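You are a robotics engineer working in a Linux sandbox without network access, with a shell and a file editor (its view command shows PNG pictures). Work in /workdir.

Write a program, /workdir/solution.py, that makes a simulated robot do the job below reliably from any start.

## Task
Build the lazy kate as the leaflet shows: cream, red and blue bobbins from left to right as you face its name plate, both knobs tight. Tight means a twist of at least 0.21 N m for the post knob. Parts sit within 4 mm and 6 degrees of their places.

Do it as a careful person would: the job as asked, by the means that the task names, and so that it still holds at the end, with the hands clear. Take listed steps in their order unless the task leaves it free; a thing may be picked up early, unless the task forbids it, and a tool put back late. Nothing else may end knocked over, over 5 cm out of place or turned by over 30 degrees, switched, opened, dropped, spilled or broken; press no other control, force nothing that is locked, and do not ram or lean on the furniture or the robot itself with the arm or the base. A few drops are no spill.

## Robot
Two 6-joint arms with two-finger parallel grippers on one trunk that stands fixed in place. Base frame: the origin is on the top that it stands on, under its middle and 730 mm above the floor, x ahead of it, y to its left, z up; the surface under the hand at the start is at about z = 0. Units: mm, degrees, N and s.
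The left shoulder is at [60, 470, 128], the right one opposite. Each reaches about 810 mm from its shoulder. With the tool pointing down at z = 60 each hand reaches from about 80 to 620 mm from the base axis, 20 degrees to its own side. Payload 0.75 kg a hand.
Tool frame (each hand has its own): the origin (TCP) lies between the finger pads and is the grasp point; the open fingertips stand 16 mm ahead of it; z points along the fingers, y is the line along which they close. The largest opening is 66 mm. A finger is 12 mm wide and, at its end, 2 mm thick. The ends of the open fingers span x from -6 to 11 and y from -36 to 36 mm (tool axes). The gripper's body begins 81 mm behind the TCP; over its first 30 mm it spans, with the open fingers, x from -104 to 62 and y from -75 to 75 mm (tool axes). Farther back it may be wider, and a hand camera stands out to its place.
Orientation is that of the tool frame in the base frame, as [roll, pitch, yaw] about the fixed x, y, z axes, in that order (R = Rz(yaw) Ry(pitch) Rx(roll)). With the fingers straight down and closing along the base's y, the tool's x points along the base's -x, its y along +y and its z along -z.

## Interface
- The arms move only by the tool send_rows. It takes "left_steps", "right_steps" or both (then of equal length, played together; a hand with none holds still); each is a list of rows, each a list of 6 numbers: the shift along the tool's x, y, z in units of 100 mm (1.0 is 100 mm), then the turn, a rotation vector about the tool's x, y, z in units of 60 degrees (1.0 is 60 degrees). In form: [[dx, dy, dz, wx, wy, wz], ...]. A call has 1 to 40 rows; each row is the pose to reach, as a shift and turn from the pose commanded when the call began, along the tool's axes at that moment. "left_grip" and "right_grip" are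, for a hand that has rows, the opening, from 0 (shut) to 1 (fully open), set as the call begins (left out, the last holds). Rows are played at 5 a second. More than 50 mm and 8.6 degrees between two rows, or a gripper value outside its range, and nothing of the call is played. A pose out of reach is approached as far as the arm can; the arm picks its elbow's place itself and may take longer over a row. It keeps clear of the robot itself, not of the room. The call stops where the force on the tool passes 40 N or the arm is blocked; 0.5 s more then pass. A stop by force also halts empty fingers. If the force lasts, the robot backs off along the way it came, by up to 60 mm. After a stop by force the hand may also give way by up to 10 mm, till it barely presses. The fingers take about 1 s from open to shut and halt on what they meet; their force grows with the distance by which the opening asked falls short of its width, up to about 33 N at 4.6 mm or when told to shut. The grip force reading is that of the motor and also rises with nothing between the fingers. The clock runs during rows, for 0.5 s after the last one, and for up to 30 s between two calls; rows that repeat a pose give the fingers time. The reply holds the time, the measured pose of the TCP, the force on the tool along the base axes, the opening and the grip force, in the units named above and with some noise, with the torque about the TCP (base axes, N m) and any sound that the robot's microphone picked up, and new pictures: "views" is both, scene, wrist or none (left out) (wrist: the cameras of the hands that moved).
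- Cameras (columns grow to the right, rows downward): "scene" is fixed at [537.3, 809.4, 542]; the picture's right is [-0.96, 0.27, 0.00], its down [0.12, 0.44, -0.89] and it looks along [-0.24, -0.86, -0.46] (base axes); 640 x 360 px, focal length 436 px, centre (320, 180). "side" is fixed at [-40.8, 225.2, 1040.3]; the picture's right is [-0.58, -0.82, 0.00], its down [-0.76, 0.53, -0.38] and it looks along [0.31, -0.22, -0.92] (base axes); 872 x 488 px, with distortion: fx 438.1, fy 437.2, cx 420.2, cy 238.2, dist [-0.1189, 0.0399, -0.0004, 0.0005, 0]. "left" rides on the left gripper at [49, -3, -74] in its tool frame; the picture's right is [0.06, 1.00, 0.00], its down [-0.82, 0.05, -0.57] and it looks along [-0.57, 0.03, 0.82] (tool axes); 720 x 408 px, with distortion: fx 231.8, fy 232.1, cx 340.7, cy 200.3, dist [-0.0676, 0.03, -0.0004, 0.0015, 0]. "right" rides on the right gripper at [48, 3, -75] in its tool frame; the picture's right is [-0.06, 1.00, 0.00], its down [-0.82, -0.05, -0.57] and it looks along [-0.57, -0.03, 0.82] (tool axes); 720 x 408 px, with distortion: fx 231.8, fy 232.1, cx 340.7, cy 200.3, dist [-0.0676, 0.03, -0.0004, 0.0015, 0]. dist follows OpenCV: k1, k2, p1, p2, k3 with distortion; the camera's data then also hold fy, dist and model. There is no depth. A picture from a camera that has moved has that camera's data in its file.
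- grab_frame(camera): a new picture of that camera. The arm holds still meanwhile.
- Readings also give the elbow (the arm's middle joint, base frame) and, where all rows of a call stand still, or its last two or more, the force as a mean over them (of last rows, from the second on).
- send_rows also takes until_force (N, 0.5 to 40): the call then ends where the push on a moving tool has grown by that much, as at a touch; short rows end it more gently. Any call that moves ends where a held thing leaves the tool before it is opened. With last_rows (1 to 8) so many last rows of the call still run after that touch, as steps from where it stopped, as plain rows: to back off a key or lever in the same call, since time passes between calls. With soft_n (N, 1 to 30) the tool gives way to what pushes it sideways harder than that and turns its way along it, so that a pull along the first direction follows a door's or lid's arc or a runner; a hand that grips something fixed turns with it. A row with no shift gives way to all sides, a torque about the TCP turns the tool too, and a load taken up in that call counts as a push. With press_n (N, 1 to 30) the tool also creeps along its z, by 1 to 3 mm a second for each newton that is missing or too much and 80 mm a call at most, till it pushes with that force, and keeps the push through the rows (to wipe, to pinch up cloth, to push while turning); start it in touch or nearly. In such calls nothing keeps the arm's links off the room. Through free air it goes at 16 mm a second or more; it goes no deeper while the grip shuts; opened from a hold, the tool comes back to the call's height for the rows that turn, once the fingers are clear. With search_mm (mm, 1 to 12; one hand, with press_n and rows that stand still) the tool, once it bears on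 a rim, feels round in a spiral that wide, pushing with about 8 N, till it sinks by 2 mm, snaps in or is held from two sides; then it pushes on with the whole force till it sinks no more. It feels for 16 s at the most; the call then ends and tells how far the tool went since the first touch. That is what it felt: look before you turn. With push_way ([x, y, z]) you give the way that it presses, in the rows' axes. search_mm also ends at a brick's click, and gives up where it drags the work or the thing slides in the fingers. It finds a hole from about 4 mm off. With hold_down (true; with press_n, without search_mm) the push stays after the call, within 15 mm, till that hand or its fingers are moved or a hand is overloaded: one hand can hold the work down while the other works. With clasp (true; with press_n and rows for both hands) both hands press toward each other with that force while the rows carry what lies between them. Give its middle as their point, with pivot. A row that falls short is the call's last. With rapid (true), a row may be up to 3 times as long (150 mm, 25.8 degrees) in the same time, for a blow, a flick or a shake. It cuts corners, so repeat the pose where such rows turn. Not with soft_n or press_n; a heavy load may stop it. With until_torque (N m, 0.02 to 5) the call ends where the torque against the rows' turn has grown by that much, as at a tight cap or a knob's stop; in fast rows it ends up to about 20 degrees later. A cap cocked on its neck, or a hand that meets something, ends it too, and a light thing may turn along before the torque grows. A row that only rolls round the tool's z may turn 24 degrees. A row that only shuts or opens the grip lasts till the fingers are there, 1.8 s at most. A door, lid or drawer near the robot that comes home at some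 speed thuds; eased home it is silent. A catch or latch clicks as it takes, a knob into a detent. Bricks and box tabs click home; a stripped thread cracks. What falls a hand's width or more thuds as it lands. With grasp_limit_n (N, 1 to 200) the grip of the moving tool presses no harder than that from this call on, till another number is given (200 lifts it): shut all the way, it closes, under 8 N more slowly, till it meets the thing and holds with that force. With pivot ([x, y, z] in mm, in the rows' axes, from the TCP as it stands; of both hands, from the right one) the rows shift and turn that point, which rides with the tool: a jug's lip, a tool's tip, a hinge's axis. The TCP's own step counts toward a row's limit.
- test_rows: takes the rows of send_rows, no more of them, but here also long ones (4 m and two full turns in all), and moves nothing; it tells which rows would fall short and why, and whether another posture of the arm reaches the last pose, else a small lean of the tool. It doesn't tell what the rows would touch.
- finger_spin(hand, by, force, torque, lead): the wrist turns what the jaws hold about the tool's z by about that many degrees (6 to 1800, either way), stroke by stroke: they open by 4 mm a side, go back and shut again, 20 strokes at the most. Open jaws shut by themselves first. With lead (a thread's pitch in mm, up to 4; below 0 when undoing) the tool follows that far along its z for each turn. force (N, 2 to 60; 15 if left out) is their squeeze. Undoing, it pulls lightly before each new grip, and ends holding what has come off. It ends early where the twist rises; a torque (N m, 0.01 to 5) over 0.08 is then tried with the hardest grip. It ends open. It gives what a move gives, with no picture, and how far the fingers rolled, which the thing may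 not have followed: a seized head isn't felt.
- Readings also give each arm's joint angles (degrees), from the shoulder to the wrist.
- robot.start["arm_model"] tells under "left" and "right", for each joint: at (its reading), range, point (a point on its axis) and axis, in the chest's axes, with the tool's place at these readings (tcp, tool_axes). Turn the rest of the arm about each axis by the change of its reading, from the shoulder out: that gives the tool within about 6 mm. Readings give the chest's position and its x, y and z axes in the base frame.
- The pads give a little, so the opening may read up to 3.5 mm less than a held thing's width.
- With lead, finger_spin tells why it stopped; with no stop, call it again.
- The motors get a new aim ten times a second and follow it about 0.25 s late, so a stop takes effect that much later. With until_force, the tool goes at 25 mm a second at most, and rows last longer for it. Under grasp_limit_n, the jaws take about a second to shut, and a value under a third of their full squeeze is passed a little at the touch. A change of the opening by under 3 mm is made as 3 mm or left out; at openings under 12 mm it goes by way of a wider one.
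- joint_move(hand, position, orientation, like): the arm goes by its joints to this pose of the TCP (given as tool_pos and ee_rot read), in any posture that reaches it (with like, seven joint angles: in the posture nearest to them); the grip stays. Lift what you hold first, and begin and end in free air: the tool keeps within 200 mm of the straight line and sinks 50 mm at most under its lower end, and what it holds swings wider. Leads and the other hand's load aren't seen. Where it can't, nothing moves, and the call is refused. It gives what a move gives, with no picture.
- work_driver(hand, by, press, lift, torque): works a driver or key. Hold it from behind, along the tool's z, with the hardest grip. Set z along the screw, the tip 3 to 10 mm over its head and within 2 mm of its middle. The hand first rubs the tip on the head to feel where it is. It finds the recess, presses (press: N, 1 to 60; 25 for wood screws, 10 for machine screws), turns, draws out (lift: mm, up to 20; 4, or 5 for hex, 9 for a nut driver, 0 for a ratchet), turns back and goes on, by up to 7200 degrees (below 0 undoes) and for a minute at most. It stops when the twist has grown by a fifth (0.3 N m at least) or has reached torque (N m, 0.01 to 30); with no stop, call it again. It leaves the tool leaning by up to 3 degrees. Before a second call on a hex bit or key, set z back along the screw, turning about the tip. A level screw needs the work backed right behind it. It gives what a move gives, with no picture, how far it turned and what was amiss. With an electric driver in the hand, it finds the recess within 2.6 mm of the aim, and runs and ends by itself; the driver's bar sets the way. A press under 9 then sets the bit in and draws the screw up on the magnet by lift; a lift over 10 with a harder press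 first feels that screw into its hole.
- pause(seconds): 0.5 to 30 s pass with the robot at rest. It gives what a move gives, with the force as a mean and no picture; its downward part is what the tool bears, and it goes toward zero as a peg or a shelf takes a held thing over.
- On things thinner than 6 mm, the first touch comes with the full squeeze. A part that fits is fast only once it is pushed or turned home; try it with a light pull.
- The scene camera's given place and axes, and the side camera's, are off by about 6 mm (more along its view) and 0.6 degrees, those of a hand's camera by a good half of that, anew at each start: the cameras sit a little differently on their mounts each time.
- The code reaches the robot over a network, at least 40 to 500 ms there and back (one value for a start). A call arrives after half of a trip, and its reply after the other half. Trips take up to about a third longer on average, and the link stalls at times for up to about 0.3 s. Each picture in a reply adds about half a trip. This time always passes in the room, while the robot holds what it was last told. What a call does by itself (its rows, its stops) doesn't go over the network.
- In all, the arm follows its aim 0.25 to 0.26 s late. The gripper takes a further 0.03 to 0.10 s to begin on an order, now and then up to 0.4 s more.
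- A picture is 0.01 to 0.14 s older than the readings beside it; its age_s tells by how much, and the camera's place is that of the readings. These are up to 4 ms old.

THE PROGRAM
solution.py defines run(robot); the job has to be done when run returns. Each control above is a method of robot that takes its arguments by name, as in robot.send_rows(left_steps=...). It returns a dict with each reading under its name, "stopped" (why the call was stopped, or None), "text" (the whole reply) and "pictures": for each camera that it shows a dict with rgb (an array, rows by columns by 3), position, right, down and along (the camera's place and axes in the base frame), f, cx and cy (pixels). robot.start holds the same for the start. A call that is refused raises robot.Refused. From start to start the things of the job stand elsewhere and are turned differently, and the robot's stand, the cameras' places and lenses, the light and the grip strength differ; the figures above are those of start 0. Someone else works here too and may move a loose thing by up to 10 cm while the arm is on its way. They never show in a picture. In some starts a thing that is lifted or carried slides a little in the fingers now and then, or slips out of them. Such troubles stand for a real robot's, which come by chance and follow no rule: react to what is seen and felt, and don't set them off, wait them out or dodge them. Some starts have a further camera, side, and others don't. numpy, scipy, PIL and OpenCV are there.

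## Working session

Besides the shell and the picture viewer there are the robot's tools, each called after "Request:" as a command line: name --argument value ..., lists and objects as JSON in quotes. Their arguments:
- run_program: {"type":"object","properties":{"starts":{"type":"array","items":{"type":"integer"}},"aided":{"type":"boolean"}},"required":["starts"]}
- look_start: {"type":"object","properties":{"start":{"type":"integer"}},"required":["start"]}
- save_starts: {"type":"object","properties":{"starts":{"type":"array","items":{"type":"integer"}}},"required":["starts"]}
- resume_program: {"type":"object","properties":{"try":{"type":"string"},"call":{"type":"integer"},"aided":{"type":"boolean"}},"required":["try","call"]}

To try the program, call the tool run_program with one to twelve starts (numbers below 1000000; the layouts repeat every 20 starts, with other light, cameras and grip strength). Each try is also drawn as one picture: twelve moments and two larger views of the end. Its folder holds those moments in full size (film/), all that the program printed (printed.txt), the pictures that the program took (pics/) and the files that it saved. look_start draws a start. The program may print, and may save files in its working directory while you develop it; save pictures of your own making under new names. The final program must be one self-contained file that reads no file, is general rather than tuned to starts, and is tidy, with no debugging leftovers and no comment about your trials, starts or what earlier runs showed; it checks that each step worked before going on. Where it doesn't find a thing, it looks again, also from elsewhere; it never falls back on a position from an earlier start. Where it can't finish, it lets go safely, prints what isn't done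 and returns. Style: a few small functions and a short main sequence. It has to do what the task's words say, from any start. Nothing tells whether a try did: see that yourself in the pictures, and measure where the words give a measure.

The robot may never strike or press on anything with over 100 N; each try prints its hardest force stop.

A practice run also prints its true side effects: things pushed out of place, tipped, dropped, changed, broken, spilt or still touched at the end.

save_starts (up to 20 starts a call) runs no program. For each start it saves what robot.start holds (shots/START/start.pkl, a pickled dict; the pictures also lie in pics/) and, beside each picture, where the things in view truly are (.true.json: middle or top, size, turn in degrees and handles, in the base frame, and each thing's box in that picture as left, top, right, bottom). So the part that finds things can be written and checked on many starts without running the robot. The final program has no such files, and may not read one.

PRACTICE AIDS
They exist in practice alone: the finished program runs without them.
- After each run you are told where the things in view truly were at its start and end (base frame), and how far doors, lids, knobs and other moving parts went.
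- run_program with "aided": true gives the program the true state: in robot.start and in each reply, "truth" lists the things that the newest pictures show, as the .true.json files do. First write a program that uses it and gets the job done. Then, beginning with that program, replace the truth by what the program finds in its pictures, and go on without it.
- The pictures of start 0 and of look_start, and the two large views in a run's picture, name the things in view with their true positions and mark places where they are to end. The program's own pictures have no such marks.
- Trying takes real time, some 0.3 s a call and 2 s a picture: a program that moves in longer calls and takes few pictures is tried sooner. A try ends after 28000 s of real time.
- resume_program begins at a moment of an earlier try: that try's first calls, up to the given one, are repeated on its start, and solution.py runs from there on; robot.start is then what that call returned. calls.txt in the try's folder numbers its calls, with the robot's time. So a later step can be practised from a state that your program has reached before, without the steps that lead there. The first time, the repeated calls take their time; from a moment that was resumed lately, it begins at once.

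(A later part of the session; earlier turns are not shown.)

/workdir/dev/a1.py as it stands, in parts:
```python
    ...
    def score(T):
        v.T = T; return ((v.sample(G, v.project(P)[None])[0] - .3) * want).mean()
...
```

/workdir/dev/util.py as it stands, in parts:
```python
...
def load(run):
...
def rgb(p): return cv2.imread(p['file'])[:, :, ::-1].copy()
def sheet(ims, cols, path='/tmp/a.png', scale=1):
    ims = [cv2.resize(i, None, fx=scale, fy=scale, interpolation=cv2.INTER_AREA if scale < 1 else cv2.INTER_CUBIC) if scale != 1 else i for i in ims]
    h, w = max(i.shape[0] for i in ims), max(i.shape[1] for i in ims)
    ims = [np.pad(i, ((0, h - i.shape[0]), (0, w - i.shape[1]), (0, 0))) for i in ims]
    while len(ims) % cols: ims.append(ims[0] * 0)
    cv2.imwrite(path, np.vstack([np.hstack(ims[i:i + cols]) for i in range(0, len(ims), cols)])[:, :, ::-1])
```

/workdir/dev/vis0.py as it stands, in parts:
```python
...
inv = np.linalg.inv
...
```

```bash
mkdir -p /workdir/dev/src; cd /workdir/dev/src; cat > 10_geometry.py <<'E'
"""Build the lazy kate with two arms.

The hand cameras first survey the kit board; fitting the board's and the base's edges in those
pictures calibrates both arms.  Every part is then found by its colour, gripped, measured in the
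hand by both cameras, fitted, and looked at again where it should sit.

Poses are 4x4 matrices in the base frame, in mm and degrees.
"""
import itertools

import cv2
import numpy as np
from numpy.linalg import inv, norm
from scipy.spatial import ConvexHull
from scipy.spatial.transform import Rotation

X, Y, Z = np.eye(3)
RAD = np.pi / 180


class Trouble(Exception):
    """A step did not work out."""


# ---------------------------------------------------------------- geometry

def turn(vector):
    return cv2.Rodrigues(np.array(vector, float) * RAD)[0]


def turn_of(R):
    return Rotation.from_matrix(R).as_rotvec(degrees=True)


def pose(place=(0, 0, 0), R=np.eye(3)):
    T = np.eye(4)
    T[:3, :3], T[:3, 3] = R, place
    return T


def apply(T, points):
    return np.asarray(points) @ T[:3, :3].T + T[:3, 3]


def nudge(T, by):
    """T shifted by by[:3] and turned about its own origin by by[3:], in base axes."""
    return pose(T[:3, 3] + by[:3], turn(by[3:]) @ T[:3, :3])


def gap(A, B):
    """The nudge that takes B to A."""
    return np.r_[A[:3, 3] - B[:3, 3], turn_of(A[:3, :3] @ B[:3, :3].T)]


def shifted(T, by):
    return pose(T[:3, 3] + by, T[:3, :3])


def pointing(heading, tilt):
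    """Tool axes with the fingers tilted from straight down toward a heading."""
    return turn(Z * heading) @ turn(-Y * tilt) @ np.diag([-1., 1, -1])


class Solid:
    """A convex body.  Each row of edges: point, tangent, the two faces' normals, way inward."""

    def __init__(self, corners, colour=None, step=2.0):
        self.corners, self.colour = np.array(corners, float), colour
        hull = ConvexHull(self.corners)
        self.planes = np.unique(hull.equations.round(5), axis=0)
        self.middle = self.corners.mean(0)
        self.radius = norm(self.corners - self.middle, axis=1).max()
        rows = []
        for face, others in enumerate(hull.neighbors):
            for k, other in enumerate(others):
                n1, n2 = hull.equations[face, :3], hull.equations[other, :3]
                if other > face and n1 @ n2 < 0.9999:
                    a, b = self.corners[np.delete(hull.simplices[face], k)]
                    count = int(norm(b - a) / step) + 1
                    rows += [np.r_[a + (b - a) * (i + 0.5) / count, (b - a) / norm(b - a), n1, n2, -n1 - n2]
                             for i in range(count)]
        self.edges = np.array(rows)
        cells = np.unique((self.edges[:, :3] / (3 * step)).round(), axis=0, return_index=True)[1]
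        self.frame = np.vstack([self.corners, self.edges[cells, :3]])

    def distance(self, points):
        return (points @ self.planes[:, :3].T + self.planes[:, 3]).max(-1)

    def hides(self, eye, points, slack=0.4):
        """Whether the lines from the eye to the points pass through this solid."""
        near = self.planes[:, :3] @ eye + self.planes[:, 3] + slack
        far = points @ self.planes[:, :3].T + self.planes[:, 3] + slack
        cross = near / np.where(near == far, 1e-9, near - far)
        enter = np.where((near > 0) & (far <= 0), cross, 0).max(1)
        leave = np.where((near <= 0) & (far > 0), cross, 1).min(1)
        return (enter < leave) & ~((near > 0) & (far > 0)).any(1)


def box(xs, ys, zs, colour=None, step=2.0):
    return Solid(list(itertools.product(xs, ys, zs)), colour, step)


def block(width, zs, colour=None, at=(0, 0)):
    half = np.array([-width, width]) / 2
    return box(at[0] + half, at[1] + half, zs, colour)


def turned(profile, colour=None, sides=24, step=2.0):
    """A solid of revolution about z from (diameter, z) pairs."""
    angles = np.arange(sides) * 2 * np.pi / sides
    return Solid([(d / 2 * np.cos(a), d / 2 * np.sin(a), z) for d, z in profile for a in angles], colour, step)


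def hole(width, y, z, up=1, square=False):
    """Edge rows for the mouth of a hole in a face that looks up or down."""
    if square:
        outs = np.repeat([X, Y, -X, -Y], 5, axis=0)
        slide = np.tile(np.linspace(-0.3, 0.3, 5), 4) * width
    else:
        outs = np.array([turn(Z * a) @ X for a in range(0, 360, 24)])
        slide = np.zeros(len(outs))
    return np.array([np.r_[out * width / 2 + np.cross(Z, out) * s + (0, y, z), np.cross(Z, out), Z * up, Z * up, out]
                     for out, s in zip(outs, slide)])


class Thing:
    """Solids that move together, with the holes that can be seen in the first of them."""

    def __init__(self, name, solids, holes=(), T=np.eye(4)):
        self.name, self.solids, self.T = name, solids, T
        sets = [(solids[0], rows) for rows in holes] + [(solid, solid.edges) for solid in solids]
        self.edges = np.vstack([rows for _, rows in sets])
        self.colours = np.concatenate([[solid.colour or ''] * len(rows) for solid, rows in sets])

    def placed(self, T=None):
        return [(solid, self.T if T is None else T) for solid in self.solids]


def clearance(movers, obstacles, enough=25.0):
    """The least distance between two lists of (solid, pose), counted up to `enough`."""
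    least = enough
    if not obstacles:
        return least
    middles = np.array([apply(T, solid.middle) for solid, T in obstacles])
    radii = np.array([solid.radius for solid, _ in obstacles])
    for a, A in movers:
        for k in np.flatnonzero(norm(middles - apply(A, a.middle), axis=1) < radii + a.radius + least):
            b, B = obstacles[k]
            into = inv(B) @ A
            if b.distance(apply(into, a.middle)) < a.radius + least:
                least = min(least, b.distance(apply(into, a.frame)).min(), a.distance(apply(inv(into), b.frame)).min())
    return least


E
cat > 20_kit.py <<'E'
# ---------------------------------------------------------------- the kit

BOARD_TOP, BASE_TOP = 9.0, 42.0
ROD_HOLES, POST_HOLES = (72, 0, -72), (132, -132)
ROD_STANDS = [(60, y) for y in (-225, -285, -345)]
POST_STANDS = [(-110, y) for y in (230, -230)]
BASE_ON_BOARD = pose((-30, 0, 0))


def make_board():
    solids = [box((-165, 165), (-440, 440), (8.4, BOARD_TOP), 'green', 5)]
    solids += [block(28, (BOARD_TOP, 37), 'wood', at) for at in ROD_STANDS]
    solids += [block(34, (BOARD_TOP, 33), 'wood', at) for at in POST_STANDS]
    return Thing('board', solids)


def make_base():
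    holes = [hole(8.4, y, BASE_TOP) for y in ROD_HOLES] + [hole(15, y, BASE_TOP, square=True) for y in POST_HOLES]
    return Thing('base', [box((-55, 55), (-155, 155), (17, BASE_TOP), 'wood')], holes)


def make_part(kind, colour=None):
    """A loose part, with its origin in its middle and z along its holes."""
    if kind == 'rod':
        return Thing(kind, [turned([(5, -77), (8, -75), (8, 75), (5, 77)], 'steel', 16)])
    if kind == 'whorl':
        return Thing(kind, [turned([(35.5, -5), (35.5, 5)], 'brown')], [hole(10, 0, 5 * s, s) for s in (1, -1)])
    if kind == 'bobbin':
        flanges = [turned([(55.5, 43 * s), (55.5, 46 * s)], 'wood') for s in (1, -1)]
        return Thing(kind, flanges + [turned([(52, -43), (52, 43)], colour)], [hole(10, 0, 46 * s, s) for s in (1, -1)])
    if kind == 'post':
        return Thing(kind, [block(21.6, (-57.5, 52.5), 'wood'), block(14.5, (-79.5, -57.5), 'wood'),
                            turned([(8, 52.5), (8, 79)], 'steel', 16)])
    if kind == 'rail':
        holes = [hole(10.2 if y in ROD_HOLES else 9.3, y, 7 * s, s) for y in ROD_HOLES + POST_HOLES for s in (1, -1)]
        return Thing(kind, [box((-13, 13), (-150, 150), (-7, 7), 'brown')], holes)
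    return Thing(kind, [turned([(27, -9), (27, 9)], 'black')])


E
cat > 30_arm.py <<'E'
# ---------------------------------------------------------------- the arms

UPPER_ARM, FOREARM, HAND = np.array([60., 0, 300]), 300.0, 199.7
JOINT_AXES = (Z, Y, Y, X, Y, X)
JOINT_LOW = np.array([-170, -70, 22, -110, 14, -168])
JOINT_HIGH = np.array([170, 66, 168, 110, 119, 168])
WRIST_TO_TOOL = pose(X * HAND, turn(Y * 90))
ELBOW_ROOM = 70     # how far an elbow may swing outward of its shoulder: a wall may stand there
MAX_OPENING = 66.0


def finger_solids(side):
    tip = [(x, side * y, 16) for x in (-0.8, 9.2) for y in (0, 1.7)]
    root = [(x, side * y, -30) for x in (-17, 18) for y in (0, 22)]
    return [Solid(tip + root, 'black', 1.5), box((-24, 28), (0, side * 36), (-81, -30), step=4)]


FINGERS = {side: finger_solids(side) for side in (-1, 1)}
GRIPPER = [box((-32, 32), (-75, 75), (-111, -81), step=4), box((-104, -30), (-25, 25), (-150, -81), step=4),
           box((30, 62), (-20, 20), (-111, -76), step=4), box((-32, 32), (-36, 36), (-225, -111), step=5)]
UPPER_LINK = box((-30, 75), (-35, 35), (0, 325), step=8)
FORE_LINK = box((0, 300), (-35, 35), (-30, 30), step=8)
ARM_FOOT = [turned([(215, -128), (215, -106)], step=5), turned([(140, -106), (140, 35)], step=5)]


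def hand_solids(T, opening):
    fingers = [(solid, T @ pose(Y * side * opening / 2)) for side in (-1, 1) for solid in FINGERS[side]]
    return fingers + [(solid, T) for solid in GRIPPER]


def link_poses(root, q):
    """The frames after each of the six joints."""
    frames = [root]
    for offset, axis, angle in zip((0 * X, 0 * X, UPPER_ARM, X * FOREARM, 0 * X, 0 * X), JOINT_AXES, q - [0, 0, 90, 0, 0, 0]):
        frames.append(frames[-1] @ pose(offset, turn(axis * angle)))
    return frames[1:]


def forward(root, q):
    return link_poses(root, q)[-1] @ WRIST_TO_TOOL


def inverse(root, T):
    """Joint angles for a tool pose, elbow up; an arm that is too short is given stretched."""
    W = inv(root) @ T @ inv(WRIST_TO_TOOL)
    x, y, z = W[:3, 3]
    reach, upper = norm(W[:3, 3]), norm(UPPER_ARM)
    rise = np.arcsin(z / reach)
    up = (rise + np.arccos(np.clip((upper ** 2 + reach ** 2 - FOREARM ** 2) / (2 * upper * reach), -1, 1))) / RAD
    fore = (rise - np.arccos(np.clip((FOREARM ** 2 + reach ** 2 - upper ** 2) / (2 * FOREARM * reach), -1, 1))) / RAD
    waist, shoulder = np.arctan2(y, x) / RAD, np.arctan2(UPPER_ARM[2], UPPER_ARM[0]) / RAD - up
    M = (turn(Z * waist) @ turn(-Y * fore)).T @ W[:3, :3]
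    wrist = np.arctan2(M[1, 0], -M[2, 0]), np.arccos(np.clip(M[0, 0], -1, 1)), np.arctan2(M[0, 1], M[0, 2])
    return np.r_[waist, shoulder, 90 - shoulder - fore, np.array(wrist) / RAD]


class Arm:
    """One arm.  Joint angles are as read; tool poses are true ones, by the calibration."""

    # joint offsets, the arm's foot (shift, tilt), the camera's mount (shift, turn)
    ERROR_SPREAD = np.array([2, 2, 2, 4, 4, 5] + [8, 8, 4, 0.7, 0.7] + [5, 5, 7, 0.5, 0.5, 0.5])

    def __init__(self, robot, side):
        self.robot, self.side = robot, side
        self.root = pose(np.add(robot.start['arm_model'][side]['point'][1], robot.start['chest position']))
        self.outward = np.sign(self.root[1, 3])
        self.error = np.zeros(17)
        self.green = None
        self.load, self.grip = None, None
        self.read(robot.start)
        self.aim, self.play = self.q.copy(), np.zeros(6)

    def read(self, reply):
        angles = Rotation.from_euler('xyz', reply[self.side + '_ee_rot'], degrees=True)
        self.q = inverse(self.root, pose(reply[self.side + '_tool_pos'], angles.as_matrix()))
        self.opening = reply[self.side + '_opening']
        self.force = np.array(reply.get(self.side + '_mean force', reply[self.side + '_ft_force']))

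    def true_root(self):
        return nudge(self.root, np.r_[self.error[6:11], 0])

    def links(self, q):
        return link_poses(self.true_root(), q + self.error[:6])

    def tool(self, q=None):
        return self.links(self.q if q is None else q)[-1] @ WRIST_TO_TOOL

    def joints(self, T):
        return inverse(self.true_root(), T) - self.error[:6]

    def allows(self, q, margin=0):
        if np.any(q < JOINT_LOW + margin) or np.any(q > JOINT_HIGH - margin):
            return False
        elbow = link_poses(self.root, q)[2][:3, 3]
        return (elbow[1] - self.root[1, 3]) * self.outward < ELBOW_ROOM or elbow[0] > self.root[0, 3]

    def solids(self, q=None, opening=None):
        q = self.q if q is None else q
        links = self.links(q)
        hand = hand_solids(links[-1] @ WRIST_TO_TOOL, self.opening if opening is None else opening)
        return hand + [(FORE_LINK, links[2]), (UPPER_LINK, links[1])]

    def friction(self):
        """Half the angle by which each joint's aim can change before the joint follows."""
        lever = norm(self.tool()[:2, 3] - self.root[:2, 3])
        return np.array([0.12, 0.1 + lever / 1000, 0.4, 0.15, 0.15, 0.15])

    def send(self, aims, opening=None, **options):
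        """Play joint aims as rows of one call."""
        start, before = inv(forward(self.root, self.aim)), self.q
        steps = [start @ forward(self.root, q) for q in aims]
        options[self.side + '_steps'] = [np.r_[S[:3, 3] / 100, turn_of(S[:3, :3]) / 60].tolist() for S in steps]
        if opening is not None:
            options[self.side + '_grip'] = float(np.clip(opening / MAX_OPENING, 0, 1))
        reply = self.robot.send_rows(**options)
        self.read(reply)
        moved = self.q - before
        self.play = np.clip(self.play + (aims[-1] - self.aim - moved) / self.friction(), -1, 1)
        self.play = np.where(np.abs(moved) > 0.25, np.sign(moved), self.play)
        self.aim = np.array(aims[-1])
        if reply['stopped']:
            self.aim, self.play = self.q.copy(), np.zeros(6)
        return reply

    def aim_for(self, q, way=None):
        """The aim that brings the joints to rest at q, in spite of their friction."""
        way = q - self.q if way is None else way
        play = np.where(np.abs(way) > 0.06, np.sign(way), self.play)
        return self.aim + q - self.q + (play - self.play) * self.friction()

    def follow(self, path, pace=30.0, **options):
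        """Move through joint postures, starting and ending gently; pace is in mm a row."""
        path = [self.q] + list(path)
        tools = [forward(self.root, q) for q in path]
        legs = [max(norm(gap(B, A)[:3]) / pace, norm(gap(B, A)[3:]) / 6, np.abs(b - a).max() / 6, 1e-6)
                for A, B, a, b in zip(tools, tools[1:], path, path[1:])]
        marks = np.r_[0, np.cumsum(legs)]
        count = int(np.ceil(marks[-1])) + (2 if marks[-1] > 1 else 0)
        speeds = np.minimum(np.minimum(np.arange(1, count + 1), np.arange(count, 0, -1)) / 2.5, 1)
        times = np.cumsum(speeds) / speeds.sum() * marks[-1]
        end = self.aim_for(path[-1], path[-1] - path[-2]) - path[-1]
        aims = [np.array([np.interp(t, marks, column) for column in np.transpose(path)]) + end for t in times]
        while len(aims) > 20:
            reply = self.send(aims[:18], **{k: v for k, v in options.items() if k != 'views'})
            if reply['stopped']:
                return reply
            aims = aims[18:]
        return self.send(aims + aims[-1:], **options)

    def straight(self, T, start=None):
        """Joint postures along the straight way to T."""
        start = self.tool() if start is None else start
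        step = gap(T, start)
        count = int(max(norm(step[:3]) / 12, norm(step[3:]) / 4)) + 1
        return [self.joints(nudge(start, step * (k + 1) / count)) for k in range(count)]

    def move(self, T, pace=15.0, **options):
        path = self.straight(T)
        if not all(self.allows(q, -5) for q in path):
            raise Trouble('the %s arm cannot move there in a straight line' % self.side)
        return self.follow(path, pace, **options)

    def settle(self, T, within=0.7, tries=4):
        """Correct the pose until the tool rests at T."""
        for _ in range(tries):
            miss = gap(T, self.tool())
            if norm(miss[:3]) < within and norm(miss[3:]) < 0.6:
                break
            self.send([self.aim_for(self.joints(T))] * 2)


E
cat > 40_vision.py <<'E'
# ---------------------------------------------------------------- seeing

# Middle and spread of log(R/G), log(B/G) and log(G), measured from the board's green.
COLOURS = {
    'green': ((0, 0, -0.05), (0.06, 0.07, 0.35)), 'table': ((0.25, -0.16, 0.7), (0.05, 0.05, 0.25)),
    'wood': ((0.36, -0.31, 0.35), (0.08, 0.11, 0.5)), 'brown': ((0.47, -0.18, -0.35), (0.09, 0.08, 0.35)),
    'black': ((0.17, 0.05, -0.7), (0.07, 0.09, 0.4)), 'steel': ((0.18, -0.05, 0.1), (0.11, 0.13, 0.6)),
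    'cream': ((0.24, -0.10, 0.3), (0.05, 0.06, 0.3)), 'red': ((1.05, -0.3, -0.85), (0.25, 0.25, 0.5)),
    'blue': ((-0.25, 0.4, -0.4), (0.2, 0.15, 0.5))}
LINEAR = ((np.arange(256) / 255) ** 2.2).astype(np.float32)


def tones(rgb):
    logs = np.log(cv2.GaussianBlur(rgb.astype(np.float32), (0, 0), 0.7) + 4)
    return np.dstack([logs[..., 0] - logs[..., 1], logs[..., 2] - logs[..., 1], logs[..., 1]])


def board_green(pictures):
    """The tone of the board in one camera: the greenest large cluster of middling brightness."""
    t = np.vstack([tones(picture['rgb'])[:150:3, ::3].reshape(-1, 3) for picture in pictures])
    t = t[(t[:, 0] < 0.1) & (t[:, 1] < 0.1) & (t[:, 2] > 3.8) & (t[:, 2] < 5.2)]
    if len(t) < 200:
        raise Trouble('the kit board is not in sight')
    return np.median(t[t[:, 0] < np.percentile(t[:, 0], 10) + 0.06], axis=0)


def likeness(tone, colour):
    middle, spread = COLOURS[colour]
    return np.exp(-0.5 * (((tone - np.float32(middle)) / np.float32(spread)) ** 2).sum(-1) / 2)


def sample(image, pixels):
    flat = np.float32(pixels).reshape(-1, 2)
    padded = np.resize(flat, (len(flat) // 256 + 1, 256, 2))
    values = cv2.remap(image, padded, None, cv2.INTER_LINEAR, borderMode=cv2.BORDER_REPLICATE)
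    return values.reshape((-1,) + image.shape[2:])[:len(flat)].reshape(pixels.shape[:-1] + image.shape[2:])


class View:
    """A picture of a hand camera with the pose that the camera truly had."""

    SLACK_SPREAD = np.array([0.4] * 3 + [0.06] * 3)

    def __init__(self, arm, picture, in_sight=()):
        self.arm, self.q, self.opening, self.in_sight = arm, arm.q, arm.opening, list(in_sight)
        self.rgb = picture['rgb']
        axes = Rotation.from_matrix(np.c_[picture['right'], picture['down'], picture['along']]).as_matrix()
        self.mount = inv(forward(arm.root, arm.q)) @ pose(picture['position'], axes)
        self.focal = np.array([picture['f'], picture.get('fy', picture['f'])])
        self.centre = np.array([picture['cx'], picture['cy']]) - 0.5
        self.dist = np.array(picture.get('dist', np.zeros(5)), float)
        self.light = cv2.GaussianBlur(LINEAR[self.rgb], (0, 0), 0.6)
        self.tone = tones(self.rgb) - arm.green
        self.slack = np.zeros(6)
        self.update()

    def update(self):
        self.tool = nudge(self.arm.tool(self.q), self.slack)
        self.T = self.tool @ self.mount @ pose(self.arm.error[11:14], turn(self.arm.error[14:]))
        self.eye, self.into = self.T[:3, 3], inv(self.T)
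        self.fingers = [(solid, self.tool @ pose(Y * side * self.opening / 2)) for side in (-1, 1) for solid in FINGERS[side]]

    def project(self, points):
        local = apply(self.into, points)
        x, y = np.moveaxis(np.clip(local[..., :2] / np.maximum(local[..., 2:], 1e-3), -3, 3), -1, 0)
        k1, k2, p1, p2, k3 = self.dist
        r2 = x * x + y * y
        grow = 1 + r2 * (k1 + r2 * (k2 + r2 * k3))
        bent = x * grow + 2 * p1 * x * y + p2 * (r2 + 2 * x * x), y * grow + p1 * (r2 + 2 * y * y) + 2 * p2 * x * y
        return np.stack(bent, -1) * self.focal + self.centre

    def frames(self, points, border=4):
        pixels = self.project(points)
        inside = (pixels > border).all(-1) & (pixels < np.array(self.rgb.shape[1::-1]) - border).all(-1)
        return inside & (apply(self.into, points)[..., 2] > 10)

    def sees(self, points, things, own_fingers=False):
        """Which points are in the picture and hidden by nothing known."""
        seen = self.frames(points)
        blockers = [(solid, T, 0.4) for thing in things for solid, T in thing.placed()]
        blockers += [(solid, T, -2.0) for solid, T in self.in_sight]
        blockers += [(solid, T, 0.4 if own_fingers else -1.2) for solid, T in self.fingers]
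        rays = points - self.eye
        rays /= norm(rays, axis=1)[:, None]
        for solid, T, slack in blockers:
            toward = apply(T, solid.middle) - self.eye
            near = np.flatnonzero(seen & (toward @ toward - np.maximum(rays @ toward, 0) ** 2 < (solid.radius + 3) ** 2))
            if len(near):
                back = inv(T)
                seen[near] = ~solid.hides(apply(back, self.eye), apply(back, points[near]), slack)
        return seen

    def outline(self, thing, things, own_fingers=False):
        """Indices of the thing's edge rows that show as outlines or holes, a few pixels apart."""
        edges = thing.edges
        toward = apply(inv(thing.T), self.eye) - edges[:, :3]
        toward /= norm(toward, axis=1)[:, None]
        first, second = (toward * edges[:, 6:9]).sum(1), (toward * edges[:, 9:12]).sum(1)
        mouth = (edges[:, 6:9] == edges[:, 9:12]).all(1)
        rows = np.flatnonzero(((first * second < 0) | (mouth & (first > 0.4))) & (thing.colours != ''))
        cells = (self.project(apply(thing.T, edges[rows, :3])) / 3).round() @ [1, 4096]
        rows = rows[np.unique(cells, return_index=True)[1]]
        return rows[self.sees(apply(thing.T, edges[rows, :3]), things, own_fingers)]

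    def match(self, thing, rows, reach):
        """Search across these edges.  Gives points, pixels per mm across, offsets and trust."""
        points = apply(thing.T, thing.edges[rows, :3])
        pixels = self.project(points)
        slopes = np.stack([self.project(points + 0.1 * axis) - pixels for axis in (X, Y, Z)], -1) / 0.1
        along = np.einsum('nij,nj->ni', slopes, thing.edges[rows, 3:6] @ thing.T[:3, :3].T)
        along /= norm(along, axis=1)[:, None] + 1e-9
        across = along[:, ::-1] * [1, -1]
        inward = np.einsum('ni,nij,nj->n', across, slopes, thing.edges[rows, 12:] @ thing.T[:3, :3].T)
        across *= np.where(inward > 0, -1, 1)[:, None]
        steps = np.arange(-reach - 2.5, reach + 2.6, 0.5)
        lines = pixels[:, None] + steps[:, None] * across[:, None]
        light = sum(sample(self.light, lines + k * along[:, None]) for k in (-1, 0, 1)) / 3
        tone, own = sample(self.tone, lines), np.zeros(lines.shape[:2])
        for colour in set(thing.colours[rows]):
            own[thing.colours[rows] == colour] = likeness(tone[thing.colours[rows] == colour], colour)
        step = norm(light[:, 4:] - light[:, :-4], axis=2)[:, 2:-2]
        left, top, right = step[:, :-2], step[:, 1:-1], step[:, 2:]
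        contrast = top / (norm(light[:, 7:-3] + light[:, 3:-7], axis=2) + 0.02)
        inside, outside = own[:, 1:-9], own[:, 9:-1]
        trust = ((top >= left) & (top > right)) * np.minimum(contrast / 0.15, 1) ** 2 * inside * (1 - 0.7 * outside)
        best = (trust * np.exp(-0.5 * (steps[5:-5] / reach) ** 2)).argmax(1)
        pick = np.arange(len(rows)), best
        peak = 0.25 * (left - right)[pick] / np.minimum((left - 2 * top + right)[pick], -1e-9)
        return points, np.einsum('ni,nij->nj', across, slopes), steps[5:-5][best] + np.clip(peak, -0.5, 0.5), trust[pick]


def twist(points, slopes, about):
    """Pixels across each edge per mm and degree of a nudge about a point."""
    return np.c_[slopes, np.cross(points - about, slopes) * RAD]


def error_slopes(view, points, slopes, on_hand):
    """Pixels across each edge per unit of the arm's calibration."""
    arm, axes = view.arm, view.T[:3, :3]
    camera = twist(points, slopes, view.eye)
    joints = [twist(points, slopes, link[:3, 3])[:, 3:] @ (link[:3, :3] @ axis) for link, axis in zip(arm.links(view.q), JOINT_AXES)]
    body = np.c_[np.transpose(joints), twist(points, slopes, arm.root[:3, 3])[:, :5]] * (not on_hand)
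    return -np.c_[body, camera[:, :3] @ axes, camera[:, 3:] @ axes]


def adjust(views, things, spreads, reaches, guides=(), arms=()):
    """Fit poses to the edges in the views.

    spreads maps each thing to be fitted to how far it may be off (six numbers, as a nudge); guides
    are fixed things that steady the views; arms are calibrated along; all things may hide edges.
    """
    starts = {thing: thing.T for thing in spreads}
    items = list(spreads) + list(arms) + list(views)
    spread = [np.array(s, float) for s in spreads.values()] + [Arm.ERROR_SPREAD] * len(arms) + [View.SLACK_SPREAD] * len(views)
    ends = np.cumsum([len(s) for s in spread])
    slot = {item: slice(end - len(s), end) for item, s, end in zip(items, spread, ends)}
    stiffness = 1 / np.concatenate(spread) ** 2
    for reach in reaches:
        blocks = []
        for view in views:
            tips = [Thing('finger', [solid], T=T) for solid, T in view.fingers[::2]] if view.arm in arms else []
            for thing in list(spreads) + list(guides) + tips:
                rows = view.outline(thing, things, thing in tips)
                if thing in tips:
                    rows = rows[thing.edges[rows, 2] > -12]
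                if not len(rows):
                    continue
                points, slopes, offsets, trust = view.match(thing, rows, reach)
                A = np.zeros((len(rows), ends[-1]))
                if thing in spreads:
                    A[:, slot[thing]] = twist(points, slopes, thing.T[:3, 3])
                if thing not in tips:
                    A[:, slot[view]] = -twist(points, slopes, view.tool[:3, 3])
                if view.arm in arms:
                    A[:, slot[view.arm]] = error_slopes(view, points, slopes, thing in tips)
                blocks.append((A, offsets, trust))
        if not blocks:
            return
        A, offsets, trust = (np.concatenate(column) for column in zip(*blocks))
        now = np.concatenate([gap(thing.T, starts[thing]) for thing in spreads] + [a.error for a in arms] + [v.slack for v in views])
        change = np.zeros(len(now))
        for width in (0.7, 0.5, 0.35, 0.3):
            weights = trust / (1 + ((offsets - A @ change) / (width * reach)) ** 2) ** 2 * (3 / reach) ** 2
            change = np.linalg.solve((A.T * weights) @ A + np.diag(stiffness), A.T @ (weights * offsets) - stiffness * now)
        for thing in spreads:
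            thing.T = nudge(thing.T, change[slot[thing]])
        for arm in arms:
            arm.error = arm.error + change[slot[arm]]
        for view in views:
            view.slack = view.slack + change[slot[view]]
            view.update()


def support(views, thing, things):
    """The share of the thing's outline that the views confirm, and how much outline they show."""
    found = [view.match(thing, rows, 2)[2:] for view in views if len(rows := view.outline(thing, things))]
    if not found:
        return 0.0, 0
    offsets, trust = (np.concatenate(column) for column in zip(*found))
    return float(np.mean((np.abs(offsets) < 1.3) & (trust > 0.12))), len(offsets)


# The table as a grid, seen from above.
CELL = 4.0
GRID = np.stack(np.meshgrid(np.arange(0, 640, CELL), np.arange(-680, 681, CELL), indexing='ij'), -1)


def colour_map(views, colour, height, things):
    """For each cell at this height: how much the views that see it show this colour, and their number."""
    points = np.c_[GRID.reshape(-1, 2), np.full(GRID[..., 0].size, height)]
    total, count = np.zeros(len(points)), np.zeros(len(points))
    for view in views:
        near = np.flatnonzero(norm(points[:, :2] - view.eye[:2], axis=1) < 1.6 * (view.eye[2] - height) + 60)
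        near = near[view.sees(points[near], things)]
        total[near] += likeness(sample(view.tone, view.project(points[near])), colour)
        count[near] += 1
    return (total / np.maximum(count, 1)).reshape(GRID.shape[:2]), count.reshape(GRID.shape[:2])


def best_rectangle(score, half_size, headings):
    """The pose of the rectangle that covers the most score."""
    reach = int(norm(half_size) / CELL) + 1
    offsets = np.stack(np.mgrid[-reach:reach + 1, -reach:reach + 1], -1) * CELL
    found = []
    for heading in headings:
        kernel = (np.abs(offsets @ turn(Z * heading)[:2, :2]) < half_size).all(-1)
        sums = cv2.filter2D(np.float32(score), -1, np.float32(kernel), borderType=cv2.BORDER_CONSTANT)
        found.append((sums.max(), heading, tuple(GRID.reshape(-1, 2)[sums.argmax()])))
    _, heading, (x, y) = max(found)
    return pose((x, y, 0), turn(Z * heading))


def on_table(shift, heading):
    """The spread of a thing that stands flat."""
    return [shift, shift, 1e-3, 1e-3, 1e-3, heading]


def calibrate(views, arms, board, base):
    """Find the board and the base, and with them the errors of both arms and their cameras."""
    green, count = colour_map(views, 'green', BOARD_TOP, [])
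    table, _ = colour_map(views, 'table', BOARD_TOP, [])
    board.T = best_rectangle(green - table, (165, 440), range(-30, 31, 2))
    base.T = board.T @ BASE_ON_BOARD
    both = [board, base]
    adjust(views, both, {board: on_table(20, 3)}, (45, 35, 25, 18, 12, 8), arms=arms)
    wood, count = colour_map(views, 'wood', BASE_TOP, [])
    green, _ = colour_map(views, 'green', BASE_TOP, [])
    table, _ = colour_map(views, 'table', BASE_TOP, [])
    base.T = best_rectangle(wood - green - table, (55, 155), range(-45, 46, 3))
    adjust(views, both, {board: on_table(20, 3), base: on_table(20, 5)}, (12, 8, 6, 4, 3, 2, 2), arms=arms)
    return min(support(views, thing, both)[0] for thing in both)


E
cd ..; cat > devlib.py <<'E'
import glob, pickle, json, numpy as np, cv2, sys
np.set_printoptions(precision=2, suppress=True, linewidth=200)
from util import *
def source(upto=99): return ''.join(open(f).read() for f in sorted(glob.glob('/workdir/dev/src/*.py')) if int(f.split('/')[-1][:2]) <= upto)
def truth(s):
    T = {}
    for f in glob.glob(f'/workdir/shots/{s % 20}/pics/*.true.json'):
        for t in json.load(open(f))['things']: T[(t['name'], tuple(t['centre']))] = t
    return list(T.values())
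class Fake:
    def __init__(s, start): s.start = start
def draw(view, things, scale=1, blockers=None, extra=()):
    im = cv2.resize(view.rgb, None, fx=scale, fy=scale, interpolation=cv2.INTER_CUBIC)
    def dots(P, col):
        for u in view.project(P):
            x, y = ((u + .5) * scale - .5).round().astype(int); im[max(y, 0):y + 1 + (scale > 1), max(x, 0):x + 2] = col
    for b in things:
        rows = view.outline(b, things if blockers is None else blockers)
        dots(b.edges[rows, :3] @ b.T[:3, :3].T + b.T[:3, 3], (255, 0, 255))
    for sol, T in extra:
        P = sol.edges[:, :3] @ T[:3, :3].T + T[:3, 3]; dots(P[view.frames(P)], (0, 255, 255))
    return im
E
cat > t1.py <<'E'
from devlib import *
import time
exec(source(40))
for run in ('004_start2', '004_start10'):
    L = load(run); robot = Fake(L[0][2]); arms = [Arm(robot, s) for s in ('left', 'right')]; views = []
    for a in arms:
        R = [r for n, kw, r in L[1:] if a.side in (r.get('pictures') or {})][:24:3]
        pics = [dict(r['pictures'][a.side], rgb=rgb(r['pictures'][a.side])) for r in R]
        a.green = board_green(pics); print(a.green)
        for r, p in zip(R, pics): a.read(r); views.append(View(a, p))
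    board, base = make_board(), make_base(); t = time.time()
    print(calibrate(views, arms, board, base), time.time() - t, board.T[:3, 3], gap(base.T, board.T))
    for a in arms: print(a.error)
    print(np.std([v.slack for v in views], 0))
sheet([draw(v, [board, base], extra=v.fingers) for v in (views[1], views[9])], 2)
E
python3 t1.py
```

```text
[-0.13 -0.08  4.53]
[-0.12 -0.15  4.61]
0.6874309697371328 3.3200056552886963 [339.19  48.27   0.  ] [-30.38 -59.32  -0.     0.     0.    -0.04]
[ 0.14  0.34 -0.01 -2.18 -2.51  4.58 -1.55 33.09  9.12 -0.36 -0.3  -0.04 -5.6   7.38  0.02 -0.07 -0.03]
[ -0.97   0.11   0.32   2.25  -0.33  -0.78   1.36 -31.5    1.94   0.28  -0.13  -0.37  -4.31  -1.66   0.17  -0.38  -0.13]
[0.42 0.12 0.19 0.02 0.03 0.03]
[-0.09 -0.15  4.58]
[-0.1  -0.16  4.67]
0.810598111227702 3.2552924156188965 [332.39  20.66   0.  ] [-30.14  -0.04  -0.     0.     0.    -0.03]
[ 0.71 -0.16 -0.77 -0.19  3.72  2.89  1.95 -0.84  4.03  0.24  0.7  -0.85 -1.4   3.98  0.01 -0.15 -0.32]
[ 1.86 -0.13 -0.41 -3.39 -1.29  5.98 -2.5   0.46  0.26  0.    0.35  2.66 -1.84 15.29  0.3  -0.16 -0.12]
[0.24 0.27 0.18 0.02 0.01 0.02]
```

View /tmp/a.png

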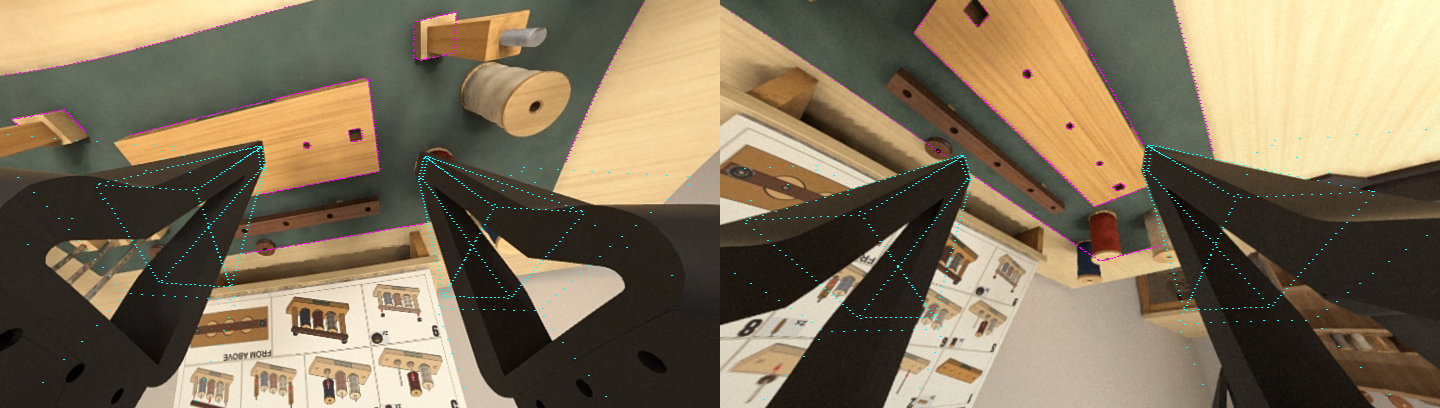

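```bash
cd /workdir; ls; ls dev dev/src runs; cat dev/src/10_geometry.py
```

```text
dev
pics
runs
shots
solution.py
start0
dev:
a1.py
a2.py
a3.py
a4.py
ba.py
ba2.py
base0.py
col.py
devlib.py
e1.py
k.py
reg.py
src
t1.py
util.py
vis0.py

dev/src:
10_geometry.py
20_kit.py
30_arm.py
40_vision.py

runs:
002_start2
004_start10
004_start2
"""Build the lazy kate with two arms.

The hand cameras first survey the kit board; fitting the board's and the base's edges in those
pictures calibrates both arms.  Every part is then found by its colour, gripped, measured in the
hand by both cameras, fitted, and looked at again where it should sit.

Poses are 4x4 matrices in the base frame, in mm and degrees.
"""
import itertools

import cv2
import numpy as np
from numpy.linalg import inv, norm
from scipy.spatial import ConvexHull
from scipy.spatial.transform import Rotation

X, Y, Z = np.eye(3)
RAD = np.pi / 180


class Trouble(Exception):
    """A step did not work out."""


# ---------------------------------------------------------------- geometry

def turn(vector):
    return cv2.Rodrigues(np.array(vector, float) * RAD)[0]


def turn_of(R):
    return Rotation.from_matrix(R).as_rotvec(degrees=True)


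def pose(place=(0, 0, 0), R=np.eye(3)):
    T = np.eye(4)
    T[:3, :3], T[:3, 3] = R, place
    return T


def apply(T, points):
    return np.asarray(points) @ T[:3, :3].T + T[:3, 3]


def nudge(T, by):
    """T shifted by by[:3] and turned about its own origin by by[3:], in base axes."""
    return pose(T[:3, 3] + by[:3], turn(by[3:]) @ T[:3, :3])


def gap(A, B):
    """The nudge that takes B to A."""
    return np.r_[A[:3, 3] - B[:3, 3], turn_of(A[:3, :3] @ B[:3, :3].T)]


def shifted(T, by):
    return pose(T[:3, 3] + by, T[:3, :3])


def pointing(heading, tilt):
    """Tool axes with the fingers tilted from straight down toward a heading."""
    return turn(Z * heading) @ turn(-Y * tilt) @ np.diag([-1., 1, -1])


class Solid:
    """A convex body.  Each row of edges: point, tangent, the two faces' normals, way inward."""

    def __init__(self, corners, colour=None, step=2.0):
        self.corners, self.colour = np.array(corners, float), colour
        hull = ConvexHull(self.corners)
        self.planes = np.unique(hull.equations.round(5), axis=0)
        self.middle = self.corners.mean(0)
        self.radius = norm(self.corners - self.middle, axis=1).max()
        rows = []
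        for face, others in enumerate(hull.neighbors):
            for k, other in enumerate(others):
                n1, n2 = hull.equations[face, :3], hull.equations[other, :3]
                if other > face and n1 @ n2 < 0.9999:
                    a, b = self.corners[np.delete(hull.simplices[face], k)]
                    count = int(norm(b - a) / step) + 1
                    rows += [np.r_[a + (b - a) * (i + 0.5) / count, (b - a) / norm(b - a), n1, n2, -n1 - n2]
                             for i in range(count)]
        self.edges = np.array(rows)
        cells = np.unique((self.edges[:, :3] / (3 * step)).round(), axis=0, return_index=True)[1]
        self.frame = np.vstack([self.corners, self.edges[cells, :3]])

    def distance(self, points):
        return (points @ self.planes[:, :3].T + self.planes[:, 3]).max(-1)

    def hides(self, eye, points, slack=0.4):
        """Whether the lines from the eye to the points pass through this solid."""
        near = self.planes[:, :3] @ eye + self.planes[:, 3] + slack
        far = points @ self.planes[:, :3].T + self.planes[:, 3] + slack
        cross = near / np.where(near == far, 1e-9, near - far)
        enter = np.where((near > 0) & (far <= 0), cross, 0).max(1)
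        leave = np.where((near <= 0) & (far > 0), cross, 1).min(1)
        return (enter < leave) & ~((near > 0) & (far > 0)).any(1)


def box(xs, ys, zs, colour=None, step=2.0):
    return Solid(list(itertools.product(xs, ys, zs)), colour, step)


def block(width, zs, colour=None, at=(0, 0)):
    half = np.array([-width, width]) / 2
    return box(at[0] + half, at[1] + half, zs, colour)


def turned(profile, colour=None, sides=24, step=2.0):
    """A solid of revolution about z from (diameter, z) pairs."""
    angles = np.arange(sides) * 2 * np.pi / sides
    return Solid([(d / 2 * np.cos(a), d / 2 * np.sin(a), z) for d, z in profile for a in angles], colour, step)


def hole(width, y, z, up=1, square=False):
    """Edge rows for the mouth of a hole in a face that looks up or down."""
    if square:
        outs = np.repeat([X, Y, -X, -Y], 5, axis=0)
        slide = np.tile(np.linspace(-0.3, 0.3, 5), 4) * width
    else:
        outs = np.array([turn(Z * a) @ X for a in range(0, 360, 24)])
        slide = np.zeros(len(outs))
    return np.array([np.r_[out * width / 2 + np.cross(Z, out) * s + (0, y, z), np.cross(Z, out), Z * up, Z * up, out]
                     for out, s in zip(outs, slide)])


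class Thing:
    """Solids that move together, with the holes that can be seen in the first of them."""

    def __init__(self, name, solids, holes=(), T=np.eye(4)):
        self.name, self.solids, self.T = name, solids, T
        sets = [(solids[0], rows) for rows in holes] + [(solid, solid.edges) for solid in solids]
        self.edges = np.vstack([rows for _, rows in sets])
        self.colours = np.concatenate([[solid.colour or ''] * len(rows) for solid, rows in sets])

    def placed(self, T=None):
        return [(solid, self.T if T is None else T) for solid in self.solids]


def clearance(movers, obstacles, enough=25.0):
    """The least distance between two lists of (solid, pose), counted up to `enough`."""
    least = enough
    if not obstacles:
        return least
    middles = np.array([apply(T, solid.middle) for solid, T in obstacles])
    radii = np.array([solid.radius for solid, _ in obstacles])
    for a, A in movers:
        for k in np.flatnonzero(norm(middles - apply(A, a.middle), axis=1) < radii + a.radius + least):
            b, B = obstacles[k]
            into = inv(B) @ A
            if b.distance(apply(into, a.middle)) < a.radius + least:
                least = min(least, b.distance(apply(into, a.frame)).min(), a.distance(apply(inv(into), b.frame)).min())
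    return least
```

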